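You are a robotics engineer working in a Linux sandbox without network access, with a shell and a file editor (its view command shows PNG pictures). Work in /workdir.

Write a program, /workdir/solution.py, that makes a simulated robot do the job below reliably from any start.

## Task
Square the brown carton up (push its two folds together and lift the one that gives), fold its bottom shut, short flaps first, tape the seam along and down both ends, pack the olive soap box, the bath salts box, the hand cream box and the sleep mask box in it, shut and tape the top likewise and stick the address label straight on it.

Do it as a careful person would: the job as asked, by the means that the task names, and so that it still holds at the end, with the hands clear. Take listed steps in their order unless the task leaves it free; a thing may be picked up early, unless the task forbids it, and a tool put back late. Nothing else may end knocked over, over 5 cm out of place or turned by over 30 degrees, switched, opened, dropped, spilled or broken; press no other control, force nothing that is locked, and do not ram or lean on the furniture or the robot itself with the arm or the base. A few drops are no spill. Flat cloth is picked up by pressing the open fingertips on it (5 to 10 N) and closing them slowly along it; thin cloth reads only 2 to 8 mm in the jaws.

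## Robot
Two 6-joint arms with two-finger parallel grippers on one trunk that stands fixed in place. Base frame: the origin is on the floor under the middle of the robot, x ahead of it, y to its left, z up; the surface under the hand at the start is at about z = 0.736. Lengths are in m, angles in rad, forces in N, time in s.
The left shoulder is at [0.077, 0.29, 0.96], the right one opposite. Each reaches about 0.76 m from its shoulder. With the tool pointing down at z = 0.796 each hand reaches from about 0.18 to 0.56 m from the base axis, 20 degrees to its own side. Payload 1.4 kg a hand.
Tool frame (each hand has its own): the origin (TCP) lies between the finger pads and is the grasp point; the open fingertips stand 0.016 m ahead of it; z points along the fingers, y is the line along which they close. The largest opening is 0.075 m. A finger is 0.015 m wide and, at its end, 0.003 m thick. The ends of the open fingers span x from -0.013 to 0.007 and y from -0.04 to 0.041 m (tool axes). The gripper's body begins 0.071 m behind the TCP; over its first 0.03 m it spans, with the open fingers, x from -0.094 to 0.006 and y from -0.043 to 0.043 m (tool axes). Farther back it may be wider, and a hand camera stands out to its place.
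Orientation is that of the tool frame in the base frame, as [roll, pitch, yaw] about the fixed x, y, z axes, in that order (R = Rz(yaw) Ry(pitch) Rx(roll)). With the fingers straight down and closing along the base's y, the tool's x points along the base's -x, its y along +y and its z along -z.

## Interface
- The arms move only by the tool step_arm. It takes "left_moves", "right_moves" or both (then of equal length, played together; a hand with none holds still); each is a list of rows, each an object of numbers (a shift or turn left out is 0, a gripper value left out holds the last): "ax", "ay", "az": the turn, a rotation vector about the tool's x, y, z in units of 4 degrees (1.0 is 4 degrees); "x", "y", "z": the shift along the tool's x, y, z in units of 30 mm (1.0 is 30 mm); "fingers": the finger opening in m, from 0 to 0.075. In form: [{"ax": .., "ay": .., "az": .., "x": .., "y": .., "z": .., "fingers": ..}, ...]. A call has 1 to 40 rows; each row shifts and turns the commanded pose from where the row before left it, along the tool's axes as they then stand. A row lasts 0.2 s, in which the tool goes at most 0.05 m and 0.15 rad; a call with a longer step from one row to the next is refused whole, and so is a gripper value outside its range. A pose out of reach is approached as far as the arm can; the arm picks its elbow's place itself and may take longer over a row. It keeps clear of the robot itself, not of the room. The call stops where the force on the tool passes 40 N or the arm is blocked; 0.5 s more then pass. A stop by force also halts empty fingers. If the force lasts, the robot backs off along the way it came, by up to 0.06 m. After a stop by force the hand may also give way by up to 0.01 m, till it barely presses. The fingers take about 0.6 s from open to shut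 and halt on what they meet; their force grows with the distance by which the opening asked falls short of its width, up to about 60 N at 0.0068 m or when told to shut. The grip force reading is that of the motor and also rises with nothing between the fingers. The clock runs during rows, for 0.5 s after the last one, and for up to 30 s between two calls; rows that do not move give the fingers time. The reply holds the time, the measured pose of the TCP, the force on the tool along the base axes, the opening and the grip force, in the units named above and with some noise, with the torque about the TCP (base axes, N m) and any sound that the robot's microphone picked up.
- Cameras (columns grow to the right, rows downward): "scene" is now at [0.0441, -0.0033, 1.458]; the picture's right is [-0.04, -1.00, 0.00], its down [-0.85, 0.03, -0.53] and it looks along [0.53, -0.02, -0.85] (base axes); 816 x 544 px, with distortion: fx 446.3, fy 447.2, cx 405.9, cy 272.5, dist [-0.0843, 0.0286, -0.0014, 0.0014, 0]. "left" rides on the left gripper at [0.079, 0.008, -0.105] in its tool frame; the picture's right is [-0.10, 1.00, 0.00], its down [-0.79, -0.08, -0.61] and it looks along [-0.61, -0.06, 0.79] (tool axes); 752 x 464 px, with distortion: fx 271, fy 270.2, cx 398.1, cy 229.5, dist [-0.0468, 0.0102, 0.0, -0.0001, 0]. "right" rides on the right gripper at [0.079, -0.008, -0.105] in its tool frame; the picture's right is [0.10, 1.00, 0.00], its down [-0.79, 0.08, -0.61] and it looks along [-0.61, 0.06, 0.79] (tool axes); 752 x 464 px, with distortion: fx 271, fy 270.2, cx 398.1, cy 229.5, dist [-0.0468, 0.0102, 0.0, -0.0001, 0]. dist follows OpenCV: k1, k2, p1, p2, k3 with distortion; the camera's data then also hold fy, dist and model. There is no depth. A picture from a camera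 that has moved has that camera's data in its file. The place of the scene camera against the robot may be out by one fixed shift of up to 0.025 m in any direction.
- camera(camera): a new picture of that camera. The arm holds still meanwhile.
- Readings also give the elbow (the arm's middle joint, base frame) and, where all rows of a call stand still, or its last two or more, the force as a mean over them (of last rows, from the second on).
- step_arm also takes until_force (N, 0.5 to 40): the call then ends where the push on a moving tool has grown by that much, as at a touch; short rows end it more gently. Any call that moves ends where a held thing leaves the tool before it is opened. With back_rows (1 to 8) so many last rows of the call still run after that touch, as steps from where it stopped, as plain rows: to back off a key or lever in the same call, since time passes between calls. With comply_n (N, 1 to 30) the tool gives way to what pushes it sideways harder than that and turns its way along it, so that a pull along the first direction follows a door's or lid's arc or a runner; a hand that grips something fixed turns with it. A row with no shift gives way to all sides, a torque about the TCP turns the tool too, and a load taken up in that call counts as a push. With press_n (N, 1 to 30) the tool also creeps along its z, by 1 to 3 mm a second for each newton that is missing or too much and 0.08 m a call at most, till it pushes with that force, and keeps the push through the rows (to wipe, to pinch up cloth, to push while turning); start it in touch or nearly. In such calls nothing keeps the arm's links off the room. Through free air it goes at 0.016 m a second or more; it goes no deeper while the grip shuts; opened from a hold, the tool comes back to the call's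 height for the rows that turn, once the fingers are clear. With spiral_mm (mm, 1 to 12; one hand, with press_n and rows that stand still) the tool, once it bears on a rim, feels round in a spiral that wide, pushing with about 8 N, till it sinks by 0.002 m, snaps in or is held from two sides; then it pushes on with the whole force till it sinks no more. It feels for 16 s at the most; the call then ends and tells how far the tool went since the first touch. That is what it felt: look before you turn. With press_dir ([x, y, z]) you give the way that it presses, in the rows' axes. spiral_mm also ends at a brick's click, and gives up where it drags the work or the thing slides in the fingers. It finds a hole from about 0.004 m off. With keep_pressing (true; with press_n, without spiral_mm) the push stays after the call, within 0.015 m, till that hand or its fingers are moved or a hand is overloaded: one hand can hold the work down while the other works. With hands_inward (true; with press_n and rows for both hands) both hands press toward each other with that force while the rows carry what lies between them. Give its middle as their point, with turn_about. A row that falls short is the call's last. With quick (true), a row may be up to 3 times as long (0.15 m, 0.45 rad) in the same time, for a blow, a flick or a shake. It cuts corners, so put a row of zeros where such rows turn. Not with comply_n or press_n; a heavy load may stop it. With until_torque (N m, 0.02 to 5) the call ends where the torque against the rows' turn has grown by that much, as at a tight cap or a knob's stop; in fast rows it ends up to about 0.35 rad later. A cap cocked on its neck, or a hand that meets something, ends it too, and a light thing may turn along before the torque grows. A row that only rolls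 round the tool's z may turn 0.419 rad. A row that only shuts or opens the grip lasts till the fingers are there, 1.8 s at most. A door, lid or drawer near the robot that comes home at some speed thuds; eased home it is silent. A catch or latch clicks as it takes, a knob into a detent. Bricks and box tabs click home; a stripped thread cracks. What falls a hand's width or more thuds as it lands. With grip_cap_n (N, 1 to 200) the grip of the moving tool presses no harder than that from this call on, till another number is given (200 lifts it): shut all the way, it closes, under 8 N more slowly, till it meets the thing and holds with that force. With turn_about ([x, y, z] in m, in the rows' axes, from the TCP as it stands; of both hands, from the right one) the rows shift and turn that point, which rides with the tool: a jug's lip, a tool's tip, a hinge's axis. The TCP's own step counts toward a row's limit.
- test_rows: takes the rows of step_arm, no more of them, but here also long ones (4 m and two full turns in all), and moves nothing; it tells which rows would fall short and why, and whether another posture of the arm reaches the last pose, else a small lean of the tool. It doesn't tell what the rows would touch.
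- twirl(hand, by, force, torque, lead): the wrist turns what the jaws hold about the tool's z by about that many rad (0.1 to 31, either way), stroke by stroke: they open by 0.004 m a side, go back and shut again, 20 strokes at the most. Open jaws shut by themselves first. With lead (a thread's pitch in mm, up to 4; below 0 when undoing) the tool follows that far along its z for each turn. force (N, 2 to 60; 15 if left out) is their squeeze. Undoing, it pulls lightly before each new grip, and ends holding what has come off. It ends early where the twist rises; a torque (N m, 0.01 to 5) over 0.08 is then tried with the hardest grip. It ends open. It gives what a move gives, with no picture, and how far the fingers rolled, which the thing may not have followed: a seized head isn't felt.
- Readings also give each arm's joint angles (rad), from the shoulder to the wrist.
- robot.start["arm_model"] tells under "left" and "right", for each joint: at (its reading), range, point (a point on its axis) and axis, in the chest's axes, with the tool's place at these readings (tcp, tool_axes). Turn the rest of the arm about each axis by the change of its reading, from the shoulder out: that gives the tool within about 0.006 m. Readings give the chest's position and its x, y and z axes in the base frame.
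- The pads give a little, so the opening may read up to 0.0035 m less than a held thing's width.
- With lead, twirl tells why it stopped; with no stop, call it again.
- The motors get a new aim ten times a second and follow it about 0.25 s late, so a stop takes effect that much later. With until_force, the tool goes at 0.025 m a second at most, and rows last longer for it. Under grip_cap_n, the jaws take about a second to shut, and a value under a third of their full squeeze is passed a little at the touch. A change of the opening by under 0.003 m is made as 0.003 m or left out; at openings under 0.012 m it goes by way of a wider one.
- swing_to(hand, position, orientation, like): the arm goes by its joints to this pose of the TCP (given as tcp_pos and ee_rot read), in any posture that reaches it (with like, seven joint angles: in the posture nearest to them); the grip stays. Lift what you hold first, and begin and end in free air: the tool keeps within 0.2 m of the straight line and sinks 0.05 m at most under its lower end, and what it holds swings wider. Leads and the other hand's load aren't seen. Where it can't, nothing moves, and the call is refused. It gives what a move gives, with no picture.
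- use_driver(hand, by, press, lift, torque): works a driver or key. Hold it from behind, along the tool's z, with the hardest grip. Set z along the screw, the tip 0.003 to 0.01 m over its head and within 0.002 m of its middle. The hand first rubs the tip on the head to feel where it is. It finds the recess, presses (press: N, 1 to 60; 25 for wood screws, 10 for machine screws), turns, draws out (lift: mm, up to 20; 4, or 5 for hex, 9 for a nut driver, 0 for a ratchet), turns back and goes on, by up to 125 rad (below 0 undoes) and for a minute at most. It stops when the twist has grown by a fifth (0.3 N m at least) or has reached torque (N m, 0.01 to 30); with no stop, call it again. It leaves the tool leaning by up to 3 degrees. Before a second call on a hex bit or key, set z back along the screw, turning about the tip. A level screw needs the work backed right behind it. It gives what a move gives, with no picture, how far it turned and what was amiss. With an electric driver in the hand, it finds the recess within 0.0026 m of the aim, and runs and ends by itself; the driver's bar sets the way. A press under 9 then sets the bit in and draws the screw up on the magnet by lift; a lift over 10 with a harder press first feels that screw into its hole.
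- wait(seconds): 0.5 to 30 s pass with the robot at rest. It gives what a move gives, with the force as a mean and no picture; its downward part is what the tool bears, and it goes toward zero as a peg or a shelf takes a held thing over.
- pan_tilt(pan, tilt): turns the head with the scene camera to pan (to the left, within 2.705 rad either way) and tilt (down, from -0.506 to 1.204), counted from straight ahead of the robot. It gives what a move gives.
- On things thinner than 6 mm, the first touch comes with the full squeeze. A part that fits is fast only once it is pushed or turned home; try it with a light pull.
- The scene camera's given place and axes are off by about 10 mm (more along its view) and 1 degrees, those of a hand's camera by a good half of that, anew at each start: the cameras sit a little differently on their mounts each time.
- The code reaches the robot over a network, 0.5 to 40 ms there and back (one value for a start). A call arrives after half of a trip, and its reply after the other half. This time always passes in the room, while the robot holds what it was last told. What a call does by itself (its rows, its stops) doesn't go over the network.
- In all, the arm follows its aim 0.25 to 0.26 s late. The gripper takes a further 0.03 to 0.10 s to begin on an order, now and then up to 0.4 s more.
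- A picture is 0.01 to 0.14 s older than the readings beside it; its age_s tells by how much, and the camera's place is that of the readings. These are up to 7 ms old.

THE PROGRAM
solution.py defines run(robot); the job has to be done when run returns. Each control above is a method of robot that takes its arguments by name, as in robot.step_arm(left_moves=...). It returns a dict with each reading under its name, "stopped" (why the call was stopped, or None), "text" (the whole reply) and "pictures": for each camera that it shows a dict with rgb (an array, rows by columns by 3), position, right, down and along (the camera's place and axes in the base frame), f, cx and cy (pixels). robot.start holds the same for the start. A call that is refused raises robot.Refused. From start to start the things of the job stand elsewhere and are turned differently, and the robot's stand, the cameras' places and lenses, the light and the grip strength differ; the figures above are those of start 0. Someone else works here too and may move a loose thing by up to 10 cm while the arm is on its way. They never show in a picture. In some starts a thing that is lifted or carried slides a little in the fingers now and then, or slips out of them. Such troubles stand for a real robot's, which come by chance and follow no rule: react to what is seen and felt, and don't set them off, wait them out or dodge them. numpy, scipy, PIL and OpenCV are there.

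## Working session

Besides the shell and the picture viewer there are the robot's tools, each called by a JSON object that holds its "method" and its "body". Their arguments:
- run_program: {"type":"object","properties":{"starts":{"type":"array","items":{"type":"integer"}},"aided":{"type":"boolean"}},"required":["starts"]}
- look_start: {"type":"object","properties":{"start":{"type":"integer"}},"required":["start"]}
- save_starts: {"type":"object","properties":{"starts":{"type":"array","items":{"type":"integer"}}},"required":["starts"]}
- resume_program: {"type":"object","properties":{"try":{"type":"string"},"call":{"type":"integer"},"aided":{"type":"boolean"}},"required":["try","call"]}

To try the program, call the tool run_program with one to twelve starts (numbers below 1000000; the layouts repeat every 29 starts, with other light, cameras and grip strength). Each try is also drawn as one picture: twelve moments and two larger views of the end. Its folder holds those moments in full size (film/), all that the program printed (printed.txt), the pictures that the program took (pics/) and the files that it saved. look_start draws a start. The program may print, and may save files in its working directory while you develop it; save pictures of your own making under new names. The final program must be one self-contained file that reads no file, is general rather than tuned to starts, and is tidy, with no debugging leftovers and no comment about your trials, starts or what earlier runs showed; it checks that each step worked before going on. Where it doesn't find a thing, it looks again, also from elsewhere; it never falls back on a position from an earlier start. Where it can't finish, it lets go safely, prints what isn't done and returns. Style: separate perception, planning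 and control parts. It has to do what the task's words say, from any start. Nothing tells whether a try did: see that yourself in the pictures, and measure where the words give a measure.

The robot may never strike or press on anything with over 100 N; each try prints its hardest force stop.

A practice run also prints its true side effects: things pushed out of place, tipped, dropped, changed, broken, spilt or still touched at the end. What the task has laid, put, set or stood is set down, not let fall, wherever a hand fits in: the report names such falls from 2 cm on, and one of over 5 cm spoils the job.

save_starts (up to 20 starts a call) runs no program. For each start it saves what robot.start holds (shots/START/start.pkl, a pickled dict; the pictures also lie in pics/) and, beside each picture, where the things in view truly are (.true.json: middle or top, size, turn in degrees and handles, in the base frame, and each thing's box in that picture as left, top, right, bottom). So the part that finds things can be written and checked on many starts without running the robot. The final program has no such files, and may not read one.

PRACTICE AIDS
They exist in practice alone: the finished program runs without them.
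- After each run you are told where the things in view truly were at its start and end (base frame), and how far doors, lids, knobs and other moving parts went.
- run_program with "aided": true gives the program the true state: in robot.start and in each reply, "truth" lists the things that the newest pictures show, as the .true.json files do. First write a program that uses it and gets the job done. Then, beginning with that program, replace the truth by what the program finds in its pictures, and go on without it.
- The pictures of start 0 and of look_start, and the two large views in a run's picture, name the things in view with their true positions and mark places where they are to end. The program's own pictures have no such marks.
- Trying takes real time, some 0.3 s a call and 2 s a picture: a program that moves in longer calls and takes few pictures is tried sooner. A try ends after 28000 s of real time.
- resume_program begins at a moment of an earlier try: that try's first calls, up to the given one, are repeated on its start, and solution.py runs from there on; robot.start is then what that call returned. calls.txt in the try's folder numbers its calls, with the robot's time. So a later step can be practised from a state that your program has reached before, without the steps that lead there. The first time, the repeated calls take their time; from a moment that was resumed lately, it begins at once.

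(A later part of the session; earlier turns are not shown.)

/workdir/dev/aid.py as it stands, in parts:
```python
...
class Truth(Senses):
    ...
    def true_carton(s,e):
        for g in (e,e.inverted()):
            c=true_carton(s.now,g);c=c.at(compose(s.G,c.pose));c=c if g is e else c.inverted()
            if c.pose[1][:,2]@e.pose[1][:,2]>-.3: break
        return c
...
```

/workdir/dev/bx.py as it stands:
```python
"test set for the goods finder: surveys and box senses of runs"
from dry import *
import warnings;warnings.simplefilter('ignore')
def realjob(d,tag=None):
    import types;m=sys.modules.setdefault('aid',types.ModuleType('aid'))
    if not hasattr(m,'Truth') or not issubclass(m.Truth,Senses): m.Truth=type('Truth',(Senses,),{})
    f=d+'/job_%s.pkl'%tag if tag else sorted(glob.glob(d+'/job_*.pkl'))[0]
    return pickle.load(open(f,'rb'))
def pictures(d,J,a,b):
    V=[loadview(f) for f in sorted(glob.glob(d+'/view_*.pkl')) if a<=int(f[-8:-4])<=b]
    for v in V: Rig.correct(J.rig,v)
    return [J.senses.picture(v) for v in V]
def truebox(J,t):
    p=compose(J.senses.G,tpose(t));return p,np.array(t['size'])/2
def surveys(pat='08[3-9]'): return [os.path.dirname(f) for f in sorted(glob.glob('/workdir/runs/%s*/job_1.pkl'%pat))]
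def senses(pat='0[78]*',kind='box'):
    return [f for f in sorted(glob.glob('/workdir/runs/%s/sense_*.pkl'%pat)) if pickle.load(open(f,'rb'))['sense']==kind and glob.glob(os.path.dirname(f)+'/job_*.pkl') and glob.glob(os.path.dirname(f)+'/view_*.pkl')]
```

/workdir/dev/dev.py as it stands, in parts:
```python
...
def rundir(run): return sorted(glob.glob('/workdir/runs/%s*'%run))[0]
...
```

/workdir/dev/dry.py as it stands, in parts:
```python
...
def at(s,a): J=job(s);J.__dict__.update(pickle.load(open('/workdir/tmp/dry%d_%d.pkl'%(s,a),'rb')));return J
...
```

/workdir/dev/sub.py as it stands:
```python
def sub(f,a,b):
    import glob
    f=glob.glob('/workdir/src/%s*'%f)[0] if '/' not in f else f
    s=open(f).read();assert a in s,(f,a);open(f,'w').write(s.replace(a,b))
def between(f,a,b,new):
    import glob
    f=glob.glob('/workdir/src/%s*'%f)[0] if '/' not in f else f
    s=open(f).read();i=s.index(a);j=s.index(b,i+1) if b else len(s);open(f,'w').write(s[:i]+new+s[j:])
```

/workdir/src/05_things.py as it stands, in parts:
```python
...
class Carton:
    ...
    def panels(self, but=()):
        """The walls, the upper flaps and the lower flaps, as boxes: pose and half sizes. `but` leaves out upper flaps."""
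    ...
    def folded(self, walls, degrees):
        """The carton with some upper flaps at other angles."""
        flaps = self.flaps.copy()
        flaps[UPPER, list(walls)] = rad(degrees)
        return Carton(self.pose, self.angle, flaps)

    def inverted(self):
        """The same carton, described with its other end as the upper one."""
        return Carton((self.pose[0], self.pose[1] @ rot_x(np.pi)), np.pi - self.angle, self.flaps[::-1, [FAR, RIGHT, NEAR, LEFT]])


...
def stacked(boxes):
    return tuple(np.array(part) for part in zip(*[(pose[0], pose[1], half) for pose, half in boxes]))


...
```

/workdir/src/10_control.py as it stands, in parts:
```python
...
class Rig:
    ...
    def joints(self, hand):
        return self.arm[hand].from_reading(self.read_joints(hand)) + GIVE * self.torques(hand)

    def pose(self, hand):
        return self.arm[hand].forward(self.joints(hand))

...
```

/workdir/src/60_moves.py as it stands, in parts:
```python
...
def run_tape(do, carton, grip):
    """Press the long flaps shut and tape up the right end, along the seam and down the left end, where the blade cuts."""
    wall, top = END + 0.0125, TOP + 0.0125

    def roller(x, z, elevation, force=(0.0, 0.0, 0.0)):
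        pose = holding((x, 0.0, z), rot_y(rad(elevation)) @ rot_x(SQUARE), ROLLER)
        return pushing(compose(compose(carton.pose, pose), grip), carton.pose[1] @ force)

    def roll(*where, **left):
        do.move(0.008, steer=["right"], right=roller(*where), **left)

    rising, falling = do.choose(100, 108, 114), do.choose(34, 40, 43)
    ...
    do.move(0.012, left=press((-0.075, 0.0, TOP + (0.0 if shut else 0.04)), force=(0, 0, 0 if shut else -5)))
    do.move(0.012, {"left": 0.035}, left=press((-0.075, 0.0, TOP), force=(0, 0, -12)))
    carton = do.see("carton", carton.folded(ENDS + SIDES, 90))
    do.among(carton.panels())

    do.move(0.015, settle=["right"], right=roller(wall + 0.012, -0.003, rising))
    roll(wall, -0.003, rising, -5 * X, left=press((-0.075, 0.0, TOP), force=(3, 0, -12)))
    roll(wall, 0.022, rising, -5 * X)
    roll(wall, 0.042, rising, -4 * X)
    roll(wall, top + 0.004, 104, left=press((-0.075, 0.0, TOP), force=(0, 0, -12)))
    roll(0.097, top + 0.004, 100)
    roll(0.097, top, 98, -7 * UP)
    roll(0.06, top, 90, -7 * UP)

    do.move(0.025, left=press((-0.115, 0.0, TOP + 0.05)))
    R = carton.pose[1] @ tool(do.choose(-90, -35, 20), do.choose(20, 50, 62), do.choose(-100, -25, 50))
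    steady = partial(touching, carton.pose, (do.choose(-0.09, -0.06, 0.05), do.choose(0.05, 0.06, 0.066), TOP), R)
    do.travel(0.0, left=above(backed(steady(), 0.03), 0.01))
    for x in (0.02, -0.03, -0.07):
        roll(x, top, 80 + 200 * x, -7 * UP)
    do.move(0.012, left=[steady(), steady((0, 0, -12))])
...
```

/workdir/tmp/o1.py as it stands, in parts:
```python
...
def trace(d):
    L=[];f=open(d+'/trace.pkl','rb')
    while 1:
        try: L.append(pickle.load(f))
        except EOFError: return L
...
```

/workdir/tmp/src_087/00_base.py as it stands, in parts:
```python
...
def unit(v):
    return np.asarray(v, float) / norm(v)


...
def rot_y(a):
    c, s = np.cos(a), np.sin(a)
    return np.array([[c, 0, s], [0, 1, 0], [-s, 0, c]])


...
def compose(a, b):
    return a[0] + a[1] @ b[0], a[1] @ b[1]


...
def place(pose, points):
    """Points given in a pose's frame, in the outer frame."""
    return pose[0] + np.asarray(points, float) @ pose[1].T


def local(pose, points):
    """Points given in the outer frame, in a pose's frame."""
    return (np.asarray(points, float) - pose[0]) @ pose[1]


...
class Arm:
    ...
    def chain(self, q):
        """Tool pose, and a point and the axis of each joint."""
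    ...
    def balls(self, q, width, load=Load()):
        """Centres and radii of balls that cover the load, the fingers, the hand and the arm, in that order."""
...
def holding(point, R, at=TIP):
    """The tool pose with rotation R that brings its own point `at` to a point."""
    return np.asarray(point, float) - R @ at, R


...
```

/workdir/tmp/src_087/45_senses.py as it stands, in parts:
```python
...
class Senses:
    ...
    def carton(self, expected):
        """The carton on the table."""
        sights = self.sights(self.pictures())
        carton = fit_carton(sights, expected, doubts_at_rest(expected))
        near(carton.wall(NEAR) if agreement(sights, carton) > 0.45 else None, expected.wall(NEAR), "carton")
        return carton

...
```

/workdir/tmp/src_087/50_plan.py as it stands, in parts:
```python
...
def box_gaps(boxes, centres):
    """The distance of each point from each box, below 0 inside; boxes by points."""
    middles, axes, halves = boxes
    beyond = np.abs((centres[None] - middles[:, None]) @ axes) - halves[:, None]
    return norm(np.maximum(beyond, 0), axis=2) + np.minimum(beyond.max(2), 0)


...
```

```bash
cd /workdir && cat > tmp/e.py <<'E'
import sys;sys.path.insert(0,'dev')
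from sub import *
sub('60','''    wall, top = END + 0.0125, TOP + 0.0125
''','''    wall, top, felt = END + 0.0125, TOP + 0.0125, 0.0
''')
sub('60','pose = holding((x, 0.0, z), rot_y(rad(elevation))','pose = holding((x + felt, 0.0, z), rot_y(rad(elevation))')
sub('60','''    roll(wall, 0.042, rising, -4 * X)
''','''    felt = np.clip(do.see("lags", {"right": np.zeros(3)})["right"] @ carton.pose[1][:, 0] + 0.001, -0.015, 0.015)
    roll(wall, 0.042, rising, -4 * X)
''')
sub('60','''    roll(0.097, top + 0.004, 100)
    roll(0.097, top, 98, -7 * UP)
''','''    for x in (0.1, 0.097):
        roll(x, top + 0.004, 100)
    roll(0.097, top, 98, -7 * UP)
''')
E
python3 tmp/e.py; ls runs/088_start44/pics | wc -l; ls runs/088_start44/pics | sed -n '1p;$p'; ls runs/088_start44/pics | grep "57[5-9]"; cat > tmp/c2.py <<'E'
import sys;sys.path.insert(0,'/workdir/dev');sys.path.insert(0,'/workdir/tmp')
from bx import *
from o1 import trace
d=rundir('088_start44');J=realjob(d)[0]
for t in trace(d):
    if t['n'] in(577,578):
        c=true_carton(t['T']);c=c.at(compose(J.senses.G,c.pose));c=c if c.pose[1][2,2]>-.3 else c.inverted()
        B={h:J.rig.arm[h].balls(J.rig.arm[h].joints(t['pose'][h]),t['w'][h]) for h in HANDS}
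        ce,r=B['right'];g=box_gaps(stacked(c.panels()),ce)-r
        print(t['n'],[(k,g[k].argmin(),round(g[k].min()*1000)) for k in range(4,8)],'arms',(cdist(ce,B['left'][0])-B['left'][1]-r[:,None]).min(),'trunk',(box_gaps(stacked(TRUNK),ce)-r).min(),np.round(local(c.pose,t['pose']['right'][0]),3),np.round(local(c.pose,t['aim']['right'][0]),3),np.round(c.pose[1].T@t['aim']['right'][1],2).T, np.round(deg(c.flaps)))
        b=t['T']['hand cream box'];print(np.round(local(c.pose,place(J.senses.G,b['centre'])),3))
E
python3 tmp/c2.py
```

```text
576
000_left.json
953_right.png
575_scene.json
575_scene.png
576_left.json
576_left.png
577_right.json
577_right.png
578_scene.json
578_scene.png
579_left.json
579_left.png
577 [(4, np.int64(19), 7), (5, np.int64(22), 27), (6, np.int64(7), 49), (7, np.int64(10), 61)] arms 0.38026748926934717 trunk 0.07733084970052392 [-0.038 -0.025  0.073] [-0.037 -0.024  0.072] [[-0.95  0.02  0.31]
 [ 0.    1.   -0.07]
 [-0.31 -0.07 -0.95]] [[ 0.  1.  2.  2.]
 [ 0. 90. 90. 90.]]
[-0.048 -0.026  0.047]
578 [(4, np.int64(17), 32), (5, np.int64(39), 27), (6, np.int64(40), 8), (7, np.int64(36), 10)] arms 0.4159796041856762 trunk 0.07354567206928228 [-0.046  0.005  0.005] [-0.037 -0.023 -0.024] [[-0.95  0.02  0.31]
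 [-0.    1.   -0.06]
 [-0.31 -0.06 -0.95]] [[ 0.  1. -6.  2.]
 [ 0. 90. 90. 90.]]
[-0.057  0.009 -0.019]
```

```bash
cd /workdir && cat >> tmp/c2.py <<'E'
        A=J.rig.arm['right'];_,P,ax=A.chain(A.joints(t['pose']['right']));w=A.side*ax[4];pose,half=c.panels()[6]
        p=place(pose,np.clip(local(pose,ce[40]),-half,half))-P[4];print('along',p@w,'radial',norm(p-(p@w)*w),'up the link',p@unit(P[3]-P[4]))
        ce,r=A.balls(A.joints(t['aim']['right']),t['w']['right']);print('at aim',(box_gaps(stacked(c.folded([2],2).panels()),ce)-r)[6,40])
E
python3 tmp/c2.py | tail -2; grep -v heard runs/088_start42/log.txt | cut -c1-170 | tail -16; grep -h "take_label\|label d" runs/088_start42/trace.txt runs/088_start39/trace.txt | sed 's/ C\[.*//; s/ lag//' | grep -v ":66[12] "
```

```text
along 0.08981277493551758 radial 0.028524194798169377 up the link -0.027266216514035418
at aim 0.0011453467918297738
> #609 tuck (0.41 -0.12 -86) 
> #631 fold (0.42 -0.16 -56) 
> #672 tape (0.40 -0.18 -61) 
#677 gun d[-6 -2 0] r[0 0 -1] ERR d[-9 0 0] r[0 0 -1]
#688 gun_grip d[-1 0 0] r[0 0 0] ERR d[4 1 -5] r[0 -2 0]
tape shares [None, 1.0, 1.0]
== step 9 at call 737 t 1254 cpu 149
> #737 take_label  
Trouble with sticking the label on: the left hand has missed its grip.
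> #760 take_label  
#765 label d[-8 -2 1] r[0 0 2] ERR d[-10 -1 2] r[0 0 1]
Trouble with sticking the label on: the left hand has missed its grip.
> #783 take_label  
#788 label d[-16 -1 0] r[0 0 1] ERR d[-18 2 3] r[0 0 -2]
Trouble with sticking the label on: the left hand has missed its grip.
== step end at call 799 t 1318 cpu 153
#135 find label d[-1 0 -1] r[0 0 -1] ERR d[-1 -1 -3] r[0 0 -1]
#570 find label d[-2 -1 1] r[0 0 1] ERR d[-3 -1 -2] r[0 0 0]
#738 take_label:653 l[-1 -2 2] P[2 0 0] w36.1
#739 take_label:653 l[-1 1 -3] P[2 0 1] w36.1
#740 take_label:653 l[0 1 -2] P[1 0 1] w36.1
#742 label d[2 1 0] r[0 0 1] ERR d[0 0 -2] r[0 0 0]
#743 take_label:655 l[1 1 2] P[1 0 0] w36.1
#744 take_label:655 l[0 0 0] P[1 0 0] w36.1
#745 take_label:656 l[1 -1 10] P[3 0 -3] w0.2
#746 take_label:656 l[0 -2 2] P[3 1 -1] w25.3
#760 find label d[-39 -2 0] r[0 0 3] ERR d[-1 1 1] r[0 0 -1]
#761 take_label:653 l[0 -2 -1] P[1 0 0] w36.1
#762 take_label:653 l[-1 2 -2] P[0 0 0] w36.1
#763 take_label:653 l[-1 -1 -1] P[2 0 1] w36.1
#765 label d[-8 -2 1] r[0 0 2] ERR d[-10 -1 2] r[0 0 1]
#766 take_label:655 l[2 -1 3] P[1 0 0] w36.1
#767 take_label:655 l[0 1 0] P[1 0 0] w36.1
#768 take_label:656 l[0 0 1] P[0 0 0] w0.0
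#769 take_label:656 l[-1 1 -1] P[1 0 0] w25.1
#783 find label d[-5 -1 -1] r[0 0 -3] ERR d[-2 1 3] r[0 0 -3]
#784 take_label:653 l[-2 0 -2] P[1 0 0] w36.1
#785 take_label:653 l[0 -1 -1] P[0 0 0] w36.1
#786 take_label:653 l[-1 2 0] P[1 0 1] w36.1
#788 label d[-16 -1 0] r[0 0 1] ERR d[-18 2 3] r[0 0 -2]
#789 take_label:655 l[-2 0 1] P[2 1 0] w36.1
#790 take_label:655 l[2 -1 0] P[2 0 0] w36.1
#791 take_label:655 l[0 1 -1] P[2 0 0] w36.1
#792 take_label:656 l[-2 2 -3] P[1 0 0] w0.0
#793 take_label:656 l[-2 2 -3] P[1 0 0] w25.1
#700 take_label:653 l[0 -1 -4] P[0 0 0] w35.9
#701 take_label:653 l[-2 2 -5] P[-1 0 0] w35.9
#702 take_label:653 l[1 2 5] P[0 0 0] w35.9
#704 label d[-2 1 0] r[0 0 0] ERR d[-2 0 -1] r[0 0 0]
#705 take_label:655 l[1 -2 4] P[1 0 0] w35.9
#706 take_label:655 l[-2 0 -2] P[0 0 0] w35.9
#707 take_label:655 l[2 -3 10] P[1 0 0] w35.9
#708 take_label:656 l[1 -3 11] P[1 0 -1] w0.0
#709 take_label:656 l[2 -3 10] P[0 0 0] w25.0
#723 find label d[2 0 -2] r[0 0 0] ERR d[2 -1 -3] r[0 0 0]
#724 take_label:653 l[-2 0 -2] P[1 0 0] w35.9
#725 take_label:653 l[0 1 -2] P[0 0 0] w35.9
#726 take_label:653 l[-1 0 -1] P[0 0 0] w35.9
#728 label d[-2 0 0] r[0 0 0] ERR d[0 0 -3] r[0 0 0]
#729 take_label:655 l[0 -1 -1] P[0 0 0] w35.9
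#730 take_label:655 l[1 -1 4] P[1 0 0] w35.9
#731 take_label:655 l[0 0 -2] P[1 0 0] w35.9
#732 take_label:656 l[2 0 10] P[2 0 -2] w0.4
#733 take_label:657 l[0 0 -4] P[1 0 0] w0.4
#734 take_label:658 l[0 1 -4] P[0 0 0] w0.4
#755 find label d[0 3 1] r[0 0 -4] ERR d[2 1 -7] r[-1 0 -1]
```

```bash
cd /workdir && ls && wc -l src/*
```

```text
dev
old
pics
runs
shots
solution.py
src
start0
tmp
   319 src/00_base.py
   142 src/05_things.py
   241 src/10_control.py
   159 src/20_pictures.py
   147 src/30_calib.py
   189 src/35_outlines.py
   177 src/40_carton.py
    81 src/45_senses.py
   126 src/50_plan.py
   194 src/55_rehearse.py
   725 src/60_moves.py
    97 src/70_perform.py
   353 src/80_job.py
  2950 total
```

```bash
cd /workdir && cat src/00_base.py
```

```text
"""Make up a flat carton, pack four boxes in it, tape it and label it, with two arms.

The parts, in order: geometry and the robot's model, control, perception, planning, the job.
Poses are (position, rotation matrix) in the base frame; lengths are in m and angles in rad.
"""
import itertools
from collections import Counter, namedtuple
from contextlib import suppress
from functools import partial

import cv2
import numpy as np
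from scipy import ndimage
from scipy.optimize import least_squares
from scipy.spatial import ConvexHull
from scipy.spatial.distance import cdist
from scipy.spatial.transform import Rotation

# ======================================================================================
# Geometry
# ======================================================================================

rad, deg, norm = np.radians, np.degrees, np.linalg.norm
X, Y, UP = np.eye(3)


def vec(*values):
    return np.array(values, float)


def unit(v):
    return np.asarray(v, float) / norm(v)


def level(v):
    """The horizontal direction of a vector."""
    return unit([v[0], v[1], 0.0])


def cross(a, b):
    return vec(a[1] * b[2] - a[2] * b[1], a[2] * b[0] - a[0] * b[2], a[0] * b[1] - a[1] * b[0])


def heading(v):
    return np.arctan2(v[1], v[0])


def wrap(angle, period=2 * np.pi):
    return (angle + period / 2) % period - period / 2


def rot_x(a):
    c, s = np.cos(a), np.sin(a)
    return np.array([[1, 0, 0], [0, c, -s], [0, s, c]])


def rot_y(a):
    c, s = np.cos(a), np.sin(a)
    return np.array([[c, 0, s], [0, 1, 0], [-s, 0, c]])


def rot_z(a):
    c, s = np.cos(a), np.sin(a)
    return np.array([[c, -s, 0], [s, c, 0], [0, 0, 1]])


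def turn(v):
    """The rotation matrix of a rotation vector."""
    return cv2.Rodrigues(np.asarray(v, float))[0]


def turn_of(R):
    """The rotation vector of a rotation matrix."""
    return Rotation.from_matrix(R).as_rotvec()


def compose(a, b):
    return a[0] + a[1] @ b[0], a[1] @ b[1]


def invert(a):
    return -a[1].T @ a[0], a[1].T


def place(pose, points):
    """Points given in a pose's frame, in the outer frame."""
    return pose[0] + np.asarray(points, float) @ pose[1].T


def local(pose, points):
    """Points given in the outer frame, in a pose's frame."""
    return (np.asarray(points, float) - pose[0]) @ pose[1]


def shifted(pose, by):
    return (pose[0] + by,) + pose[1:]


def above(pose, height):
    return pose[0] + height * UP, pose[1]


def backed(pose, distance):
    """A tool pose drawn back along the fingers."""
    return pose[0] - distance * pose[1][:, 2], pose[1]


def swung(pose, pivot, rotation):
    """The pose turned about a point by a rotation vector."""
    Q = turn(rotation)
    return pivot + Q @ (pose[0] - pivot), Q @ pose[1]


def pushing(pose, force):
    """A pose in which the tool also pushes with a force."""
    return pose[0], pose[1], np.asarray(force, float)


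def push_of(pose):
    return pose[2] if len(pose) > 2 else np.zeros(3)


def blend(a, b, t):
    return a[0] + (b[0] - a[0]) * t, a[1] @ turn(turn_of(a[1].T @ b[1]) * t), push_of(a) + (push_of(b) - push_of(a)) * t


def apart(a, b):
    """Distance and angle between two poses."""
    return norm(a[0] - b[0]), np.arccos(np.clip((np.sum(a[1] * b[1]) - 1) / 2, -1, 1))


def search(ease, start, spread, enough=0.012, rounds=40, tries=3):
    """Numbers near `start` for which ease(numbers) is as large as can be, up to `enough`; and that ease.

    An evolution strategy that learns its spread, begun anew and wider if it ends short."""
    start, spread = np.array(start, float), np.array(spread, float)
    count, rng = len(start), np.random.default_rng(0)
    weights = unit(np.log(count + 4.5) - np.log(np.arange(1, count + 5))) ** 2

    def rated(z):
        value = ease(start + z * spread)
        return min(value, enough) - 0.001 * z @ z / count, value, z

    best = rated(np.zeros(count))
    for attempt in range(tries):
        middle, covariance = rng.normal(0, attempt / 2, count), np.eye(count) * (1 + attempt)
        for done in range(rounds):
            if best[1] >= enough and (done > 5 or not best[2].any()):
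                break
            brood = sorted(map(rated, rng.multivariate_normal(middle, covariance, 2 * len(weights))), key=lambda r: -r[0])
            best = max(best, brood[0], key=lambda r: r[0])
            steps = np.array([z for _, _, z in brood[:len(weights)]]) - middle
            middle, covariance = middle + weights @ steps, 0.8 * covariance + 0.2 * (steps.T * weights) @ steps
        if best[1] > enough / 3:
            break
    return start + best[2] * spread, best[1]


# ======================================================================================
# The robot's model
# ======================================================================================

HANDS = ("left", "right")
SIDE = {"left": 1, "right": -1}
OTHER = {"left": "right", "right": "left"}
DOWN = np.diag([-1.0, 1.0, -1.0])
OPEN = 0.075
TIP = vec(0.0, 0.0, 0.016)                    # end of the fingers, tool frame
JOINT_MIN = vec(-2.58, -1.535, 0.035, -1.535, 0.035, -2.059)
JOINT_MAX = vec(2.58, 2.059, 3.054, 1.535, 3.106, 2.059)
SHUNNED = vec(0.0, 0.0, 0.0, 0.0, 0.08, 0.0)    # the ends of the fifth joint's range, where the fourth and the sixth line up
UPPER_ARM, FOREARM, WRIST_LINK = 0.264, vec(0.245, 0.0, 0.06), 0.074
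WRIST_TO_TCP = vec(0.044, 0.0, 0.1663)
STIFFNESS = vec(80.0, 80.0, 80.0, 10.0, 10.0, 10.0)   # of the motors, N m per rad
FLEX = vec(1.2, 1.2, 1.2, 9.0, 8.0, 8.0) * 1e-3   # sag that the motors miss, rad per N m of the arm's weight
GIVE = 0.5 * FLEX                                 # the same for loads on the tool


# Balls (x, y, z, radius) that cover one finger, from its inner face outward, and the rest of the hand.
FINGER_BALLS = np.array([(0.001, 0.001, 0.012, 0.004), (-0.004, 0.003, 0.002, 0.005)]
                        + [(x, 0.006, -0.012, 0.0065) for x in (-0.002, -0.018)]
                        + [(x, 0.01, -0.03, 0.0105) for x in (-0.006, -0.023, -0.04)]
                        + [(x, 0.018, -0.057, 0.0165) for x in (-0.011, -0.042, -0.073)])
HAND_BALLS = np.array([(x, y, -0.086, 0.017) for x in (-0.079, -0.056, -0.032, -0.009) for y in (-0.029, 0.0, 0.029)]
                      + [(x, 0.0, -0.123, 0.01) for x in (0.0, 0.02, 0.04, 0.06)] + [(0.089, 0.0, -0.121, 0.02)]
                      + [(-0.044, 0.0, z, 0.031) for z in (-0.115, -0.14, -0.166)])
FOREARM_BALLS = np.array([(x, 0.0, 0.06, 0.038) for x in (0.245, 0.205, 0.165)]
                         + [(0.125, 0.0, 0.053, 0.04), (0.085, 0.0, 0.046, 0.046), (0.04, 0.0, 0.04, 0.055), (0.0, 0.0, 0.0, 0.05)])


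# What a hand holds, in its tool frame: balls that cover it, its weight and where that acts, and its working point.
# `source` is a pose in which the hand can let go of it.
Load = namedtuple("Load", "balls weight centre point source", defaults=(np.zeros((0, 4)), 0.0, TIP, TIP, None))


def hand_balls(width):
    finger = FINGER_BALLS + (0.0, width / 2, 0.0, 0.0)
    return np.vstack([finger, finger * (1, -1, 1, 1), HAND_BALLS])


class Arm:
    """The links of one arm, with its shoulder shifted from the nominal place."""

    def __init__(self, hand, shift=(0.0, 0.0, 0.0)):
        self.side = SIDE[hand]
        self.shoulder = vec(0.06, 0.3 * self.side, 0.96) + shift

    def chain(self, q):
        """Tool pose, and a point and the axis of each joint."""
        s = self.side
        R1 = rot_z(-s * q[0])
        p2 = self.shoulder + 0.02 * R1[:, 0]
        p3 = p2 + R1 @ vec(np.sin(q[1]), 0, np.cos(q[1])) * UPPER_ARM
        p4 = p3 + R1 @ rot_y(q[1] + q[2] - np.pi / 2) @ FOREARM
        R4 = R1 @ rot_y(q[1] + q[2] + q[3] - np.pi)
        p5 = p4 - WRIST_LINK * R4[:, 2]
        R5 = R4 @ rot_x(s * (q[4] - np.pi / 2))
        R = R5 @ rot_z(s * q[5]) @ DOWN
        points = np.array([self.shoulder, p2, p3, p4, p5, p5])
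        axes = np.array([-s * UP, R1[:, 1], R1[:, 1], R1[:, 1], s * R4[:, 0], s * R5[:, 2]])
        return (p5 + R @ WRIST_TO_TCP, R), points, axes

    def forward(self, q):
        return self.chain(q)[0]

    def inverse(self, pose):
        """Joint angles for a tool pose, and by how far the arm is too short (it is stretched then)."""
        s = self.side
        w = pose[0] - pose[1] @ WRIST_TO_TCP - self.shoulder
        yaw = heading(w)
        R = rot_z(-yaw) @ pose[1]
        pitch = np.arctan2(R[0, 2], R[2, 2])
        r = np.hypot(w[0], w[1]) - 0.02 - WRIST_LINK * np.sin(pitch)
        z = w[2] - WRIST_LINK * np.cos(pitch)
        fore, d = norm(FOREARM), max(np.hypot(r, z), 1e-6)
        c = (d * d + UPPER_ARM ** 2 - fore ** 2) / (2 * d * UPPER_ARM)
        q2 = np.arctan2(r, z) - np.arccos(min(max(c, -1), 1))
        q3 = np.arctan2(r - UPPER_ARM * np.sin(q2), z - UPPER_ARM * np.cos(q2)) + np.arctan2(FOREARM[2], FOREARM[0]) - q2
        M = rot_y(pitch - np.pi).T @ R @ DOWN
        q = vec(-s * yaw, q2, q3 % (2 * np.pi), wrap(pitch - q2 - q3),
                np.pi / 2 + s * np.arctan2(-M[1, 2], M[2, 2]), s * np.arctan2(-M[0, 1], M[0, 0]))
        return q, d - UPPER_ARM - fore

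    def joints(self, pose):
        return self.inverse(pose)[0]

    def jacobian(self, q, at):
        """How a point of the tool moves with each joint, 3 by 6."""
        pose, points, axes = self.chain(q)
        return cross(axes.T, (place(pose, at) - points).T)

    def balls(self, q, width, load=Load()):
        """Centres and radii of balls that cover the load, the fingers, the hand and the arm, in that order."""
        pose, points, axes = self.chain(q)
        p2, p3, p4, p5 = points[1:5]
        hand, wrist = np.vstack([load.balls, hand_balls(width)]), self.side * axes[4]
        forearm = (p3, rot_z(-self.side * q[0]) @ rot_y(q[1] + q[2] - np.pi / 2))
        centres = [place(pose, hand[:, :3]), p5 + 0.055 * wrist, p5 + 0.025 * wrist, (p4 + p5) / 2 + 0.03 * wrist,
                   place(forearm, FOREARM_BALLS[:, :3]), p3 + np.outer((0.2, 0.4, 0.6, 0.8), p2 - p3)]
        return np.vstack(centres), np.r_[hand[:, 3], 0.037, 0.033, 0.033, FOREARM_BALLS[:, 3], [0.042] * 4]

    def gravity_torques(self, q):
        (_, R), points, axes = self.chain(q)
        p2, p3, p4, p5 = points[1:5]
        centres = np.array([p2, (p2 + p3) / 2, (p3 + p4) / 2, 0.3 * p4 + 0.7 * p5, p5 + 0.03 * R[:, 2], p5 + 0.085 * R[:, 2]])
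        weights = 9.81 * vec(0.0, 1.24, 0.85, 0.46, 0.35, 0.51)
        arms = np.cumsum((weights[:, None] * centres)[::-1], 0)[::-1] - np.cumsum(weights[::-1])[::-1, None] * points
        return arms[:, 0] * axes[:, 1] - arms[:, 1] * axes[:, 0]


NOMINAL = {hand: Arm(hand) for hand in HANDS}


class TrueArm(Arm):
    """An arm as it really is: its joints are off from their readings and give under its weight."""

    def __init__(self, hand, shift=(0.0, 0.0, 0.0), offset=(0.0,) * 6):
        super().__init__(hand, shift)
        self.offset = np.array(offset)

    def from_reading(self, q):
        return q + self.offset + FLEX * self.gravity_torques(q)

    def to_reading(self, q):
        return q - self.offset - FLEX * self.gravity_torques(q)

    def strain(self, q, load, force):
        """How far the commands must lie beyond these joint angles to carry a load and push with a force."""
        torques = self.jacobian(q, load.point).T @ force
        if load.weight:
            torques += load.weight * self.jacobian(q, load.centre)[2]
        return torques * (1 / STIFFNESS + GIVE)

    def margins(self, q, short):
        """How far each joint is from its limits and the arm from being stretched, in rad; below 0 is beyond."""
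        return np.append(np.minimum(q - self.offset - JOINT_MIN, JOINT_MAX - q + self.offset) - SHUNNED, -10.0 * (short + 0.004))

    def slack(self, pose):
        return self.margins(*self.inverse(pose)).min()


def tool(yaw=0.0, pitch=0.0, roll=0.0):
    """Tool rotation from degrees: pitch 0 points down and 90 level, toward the heading yaw."""
    return rot_z(rad(yaw)) @ rot_y(-rad(pitch)) @ DOWN @ rot_z(rad(roll))


def holding(point, R, at=TIP):
    """The tool pose with rotation R that brings its own point `at` to a point."""
    return np.asarray(point, float) - R @ at, R


class Unfinished(Exception):
    """A step cannot be done; the text says why."""


def found(thing, name):
    if thing is None:
        raise Unfinished("the %s is not to be seen" % name)
    return thing
```

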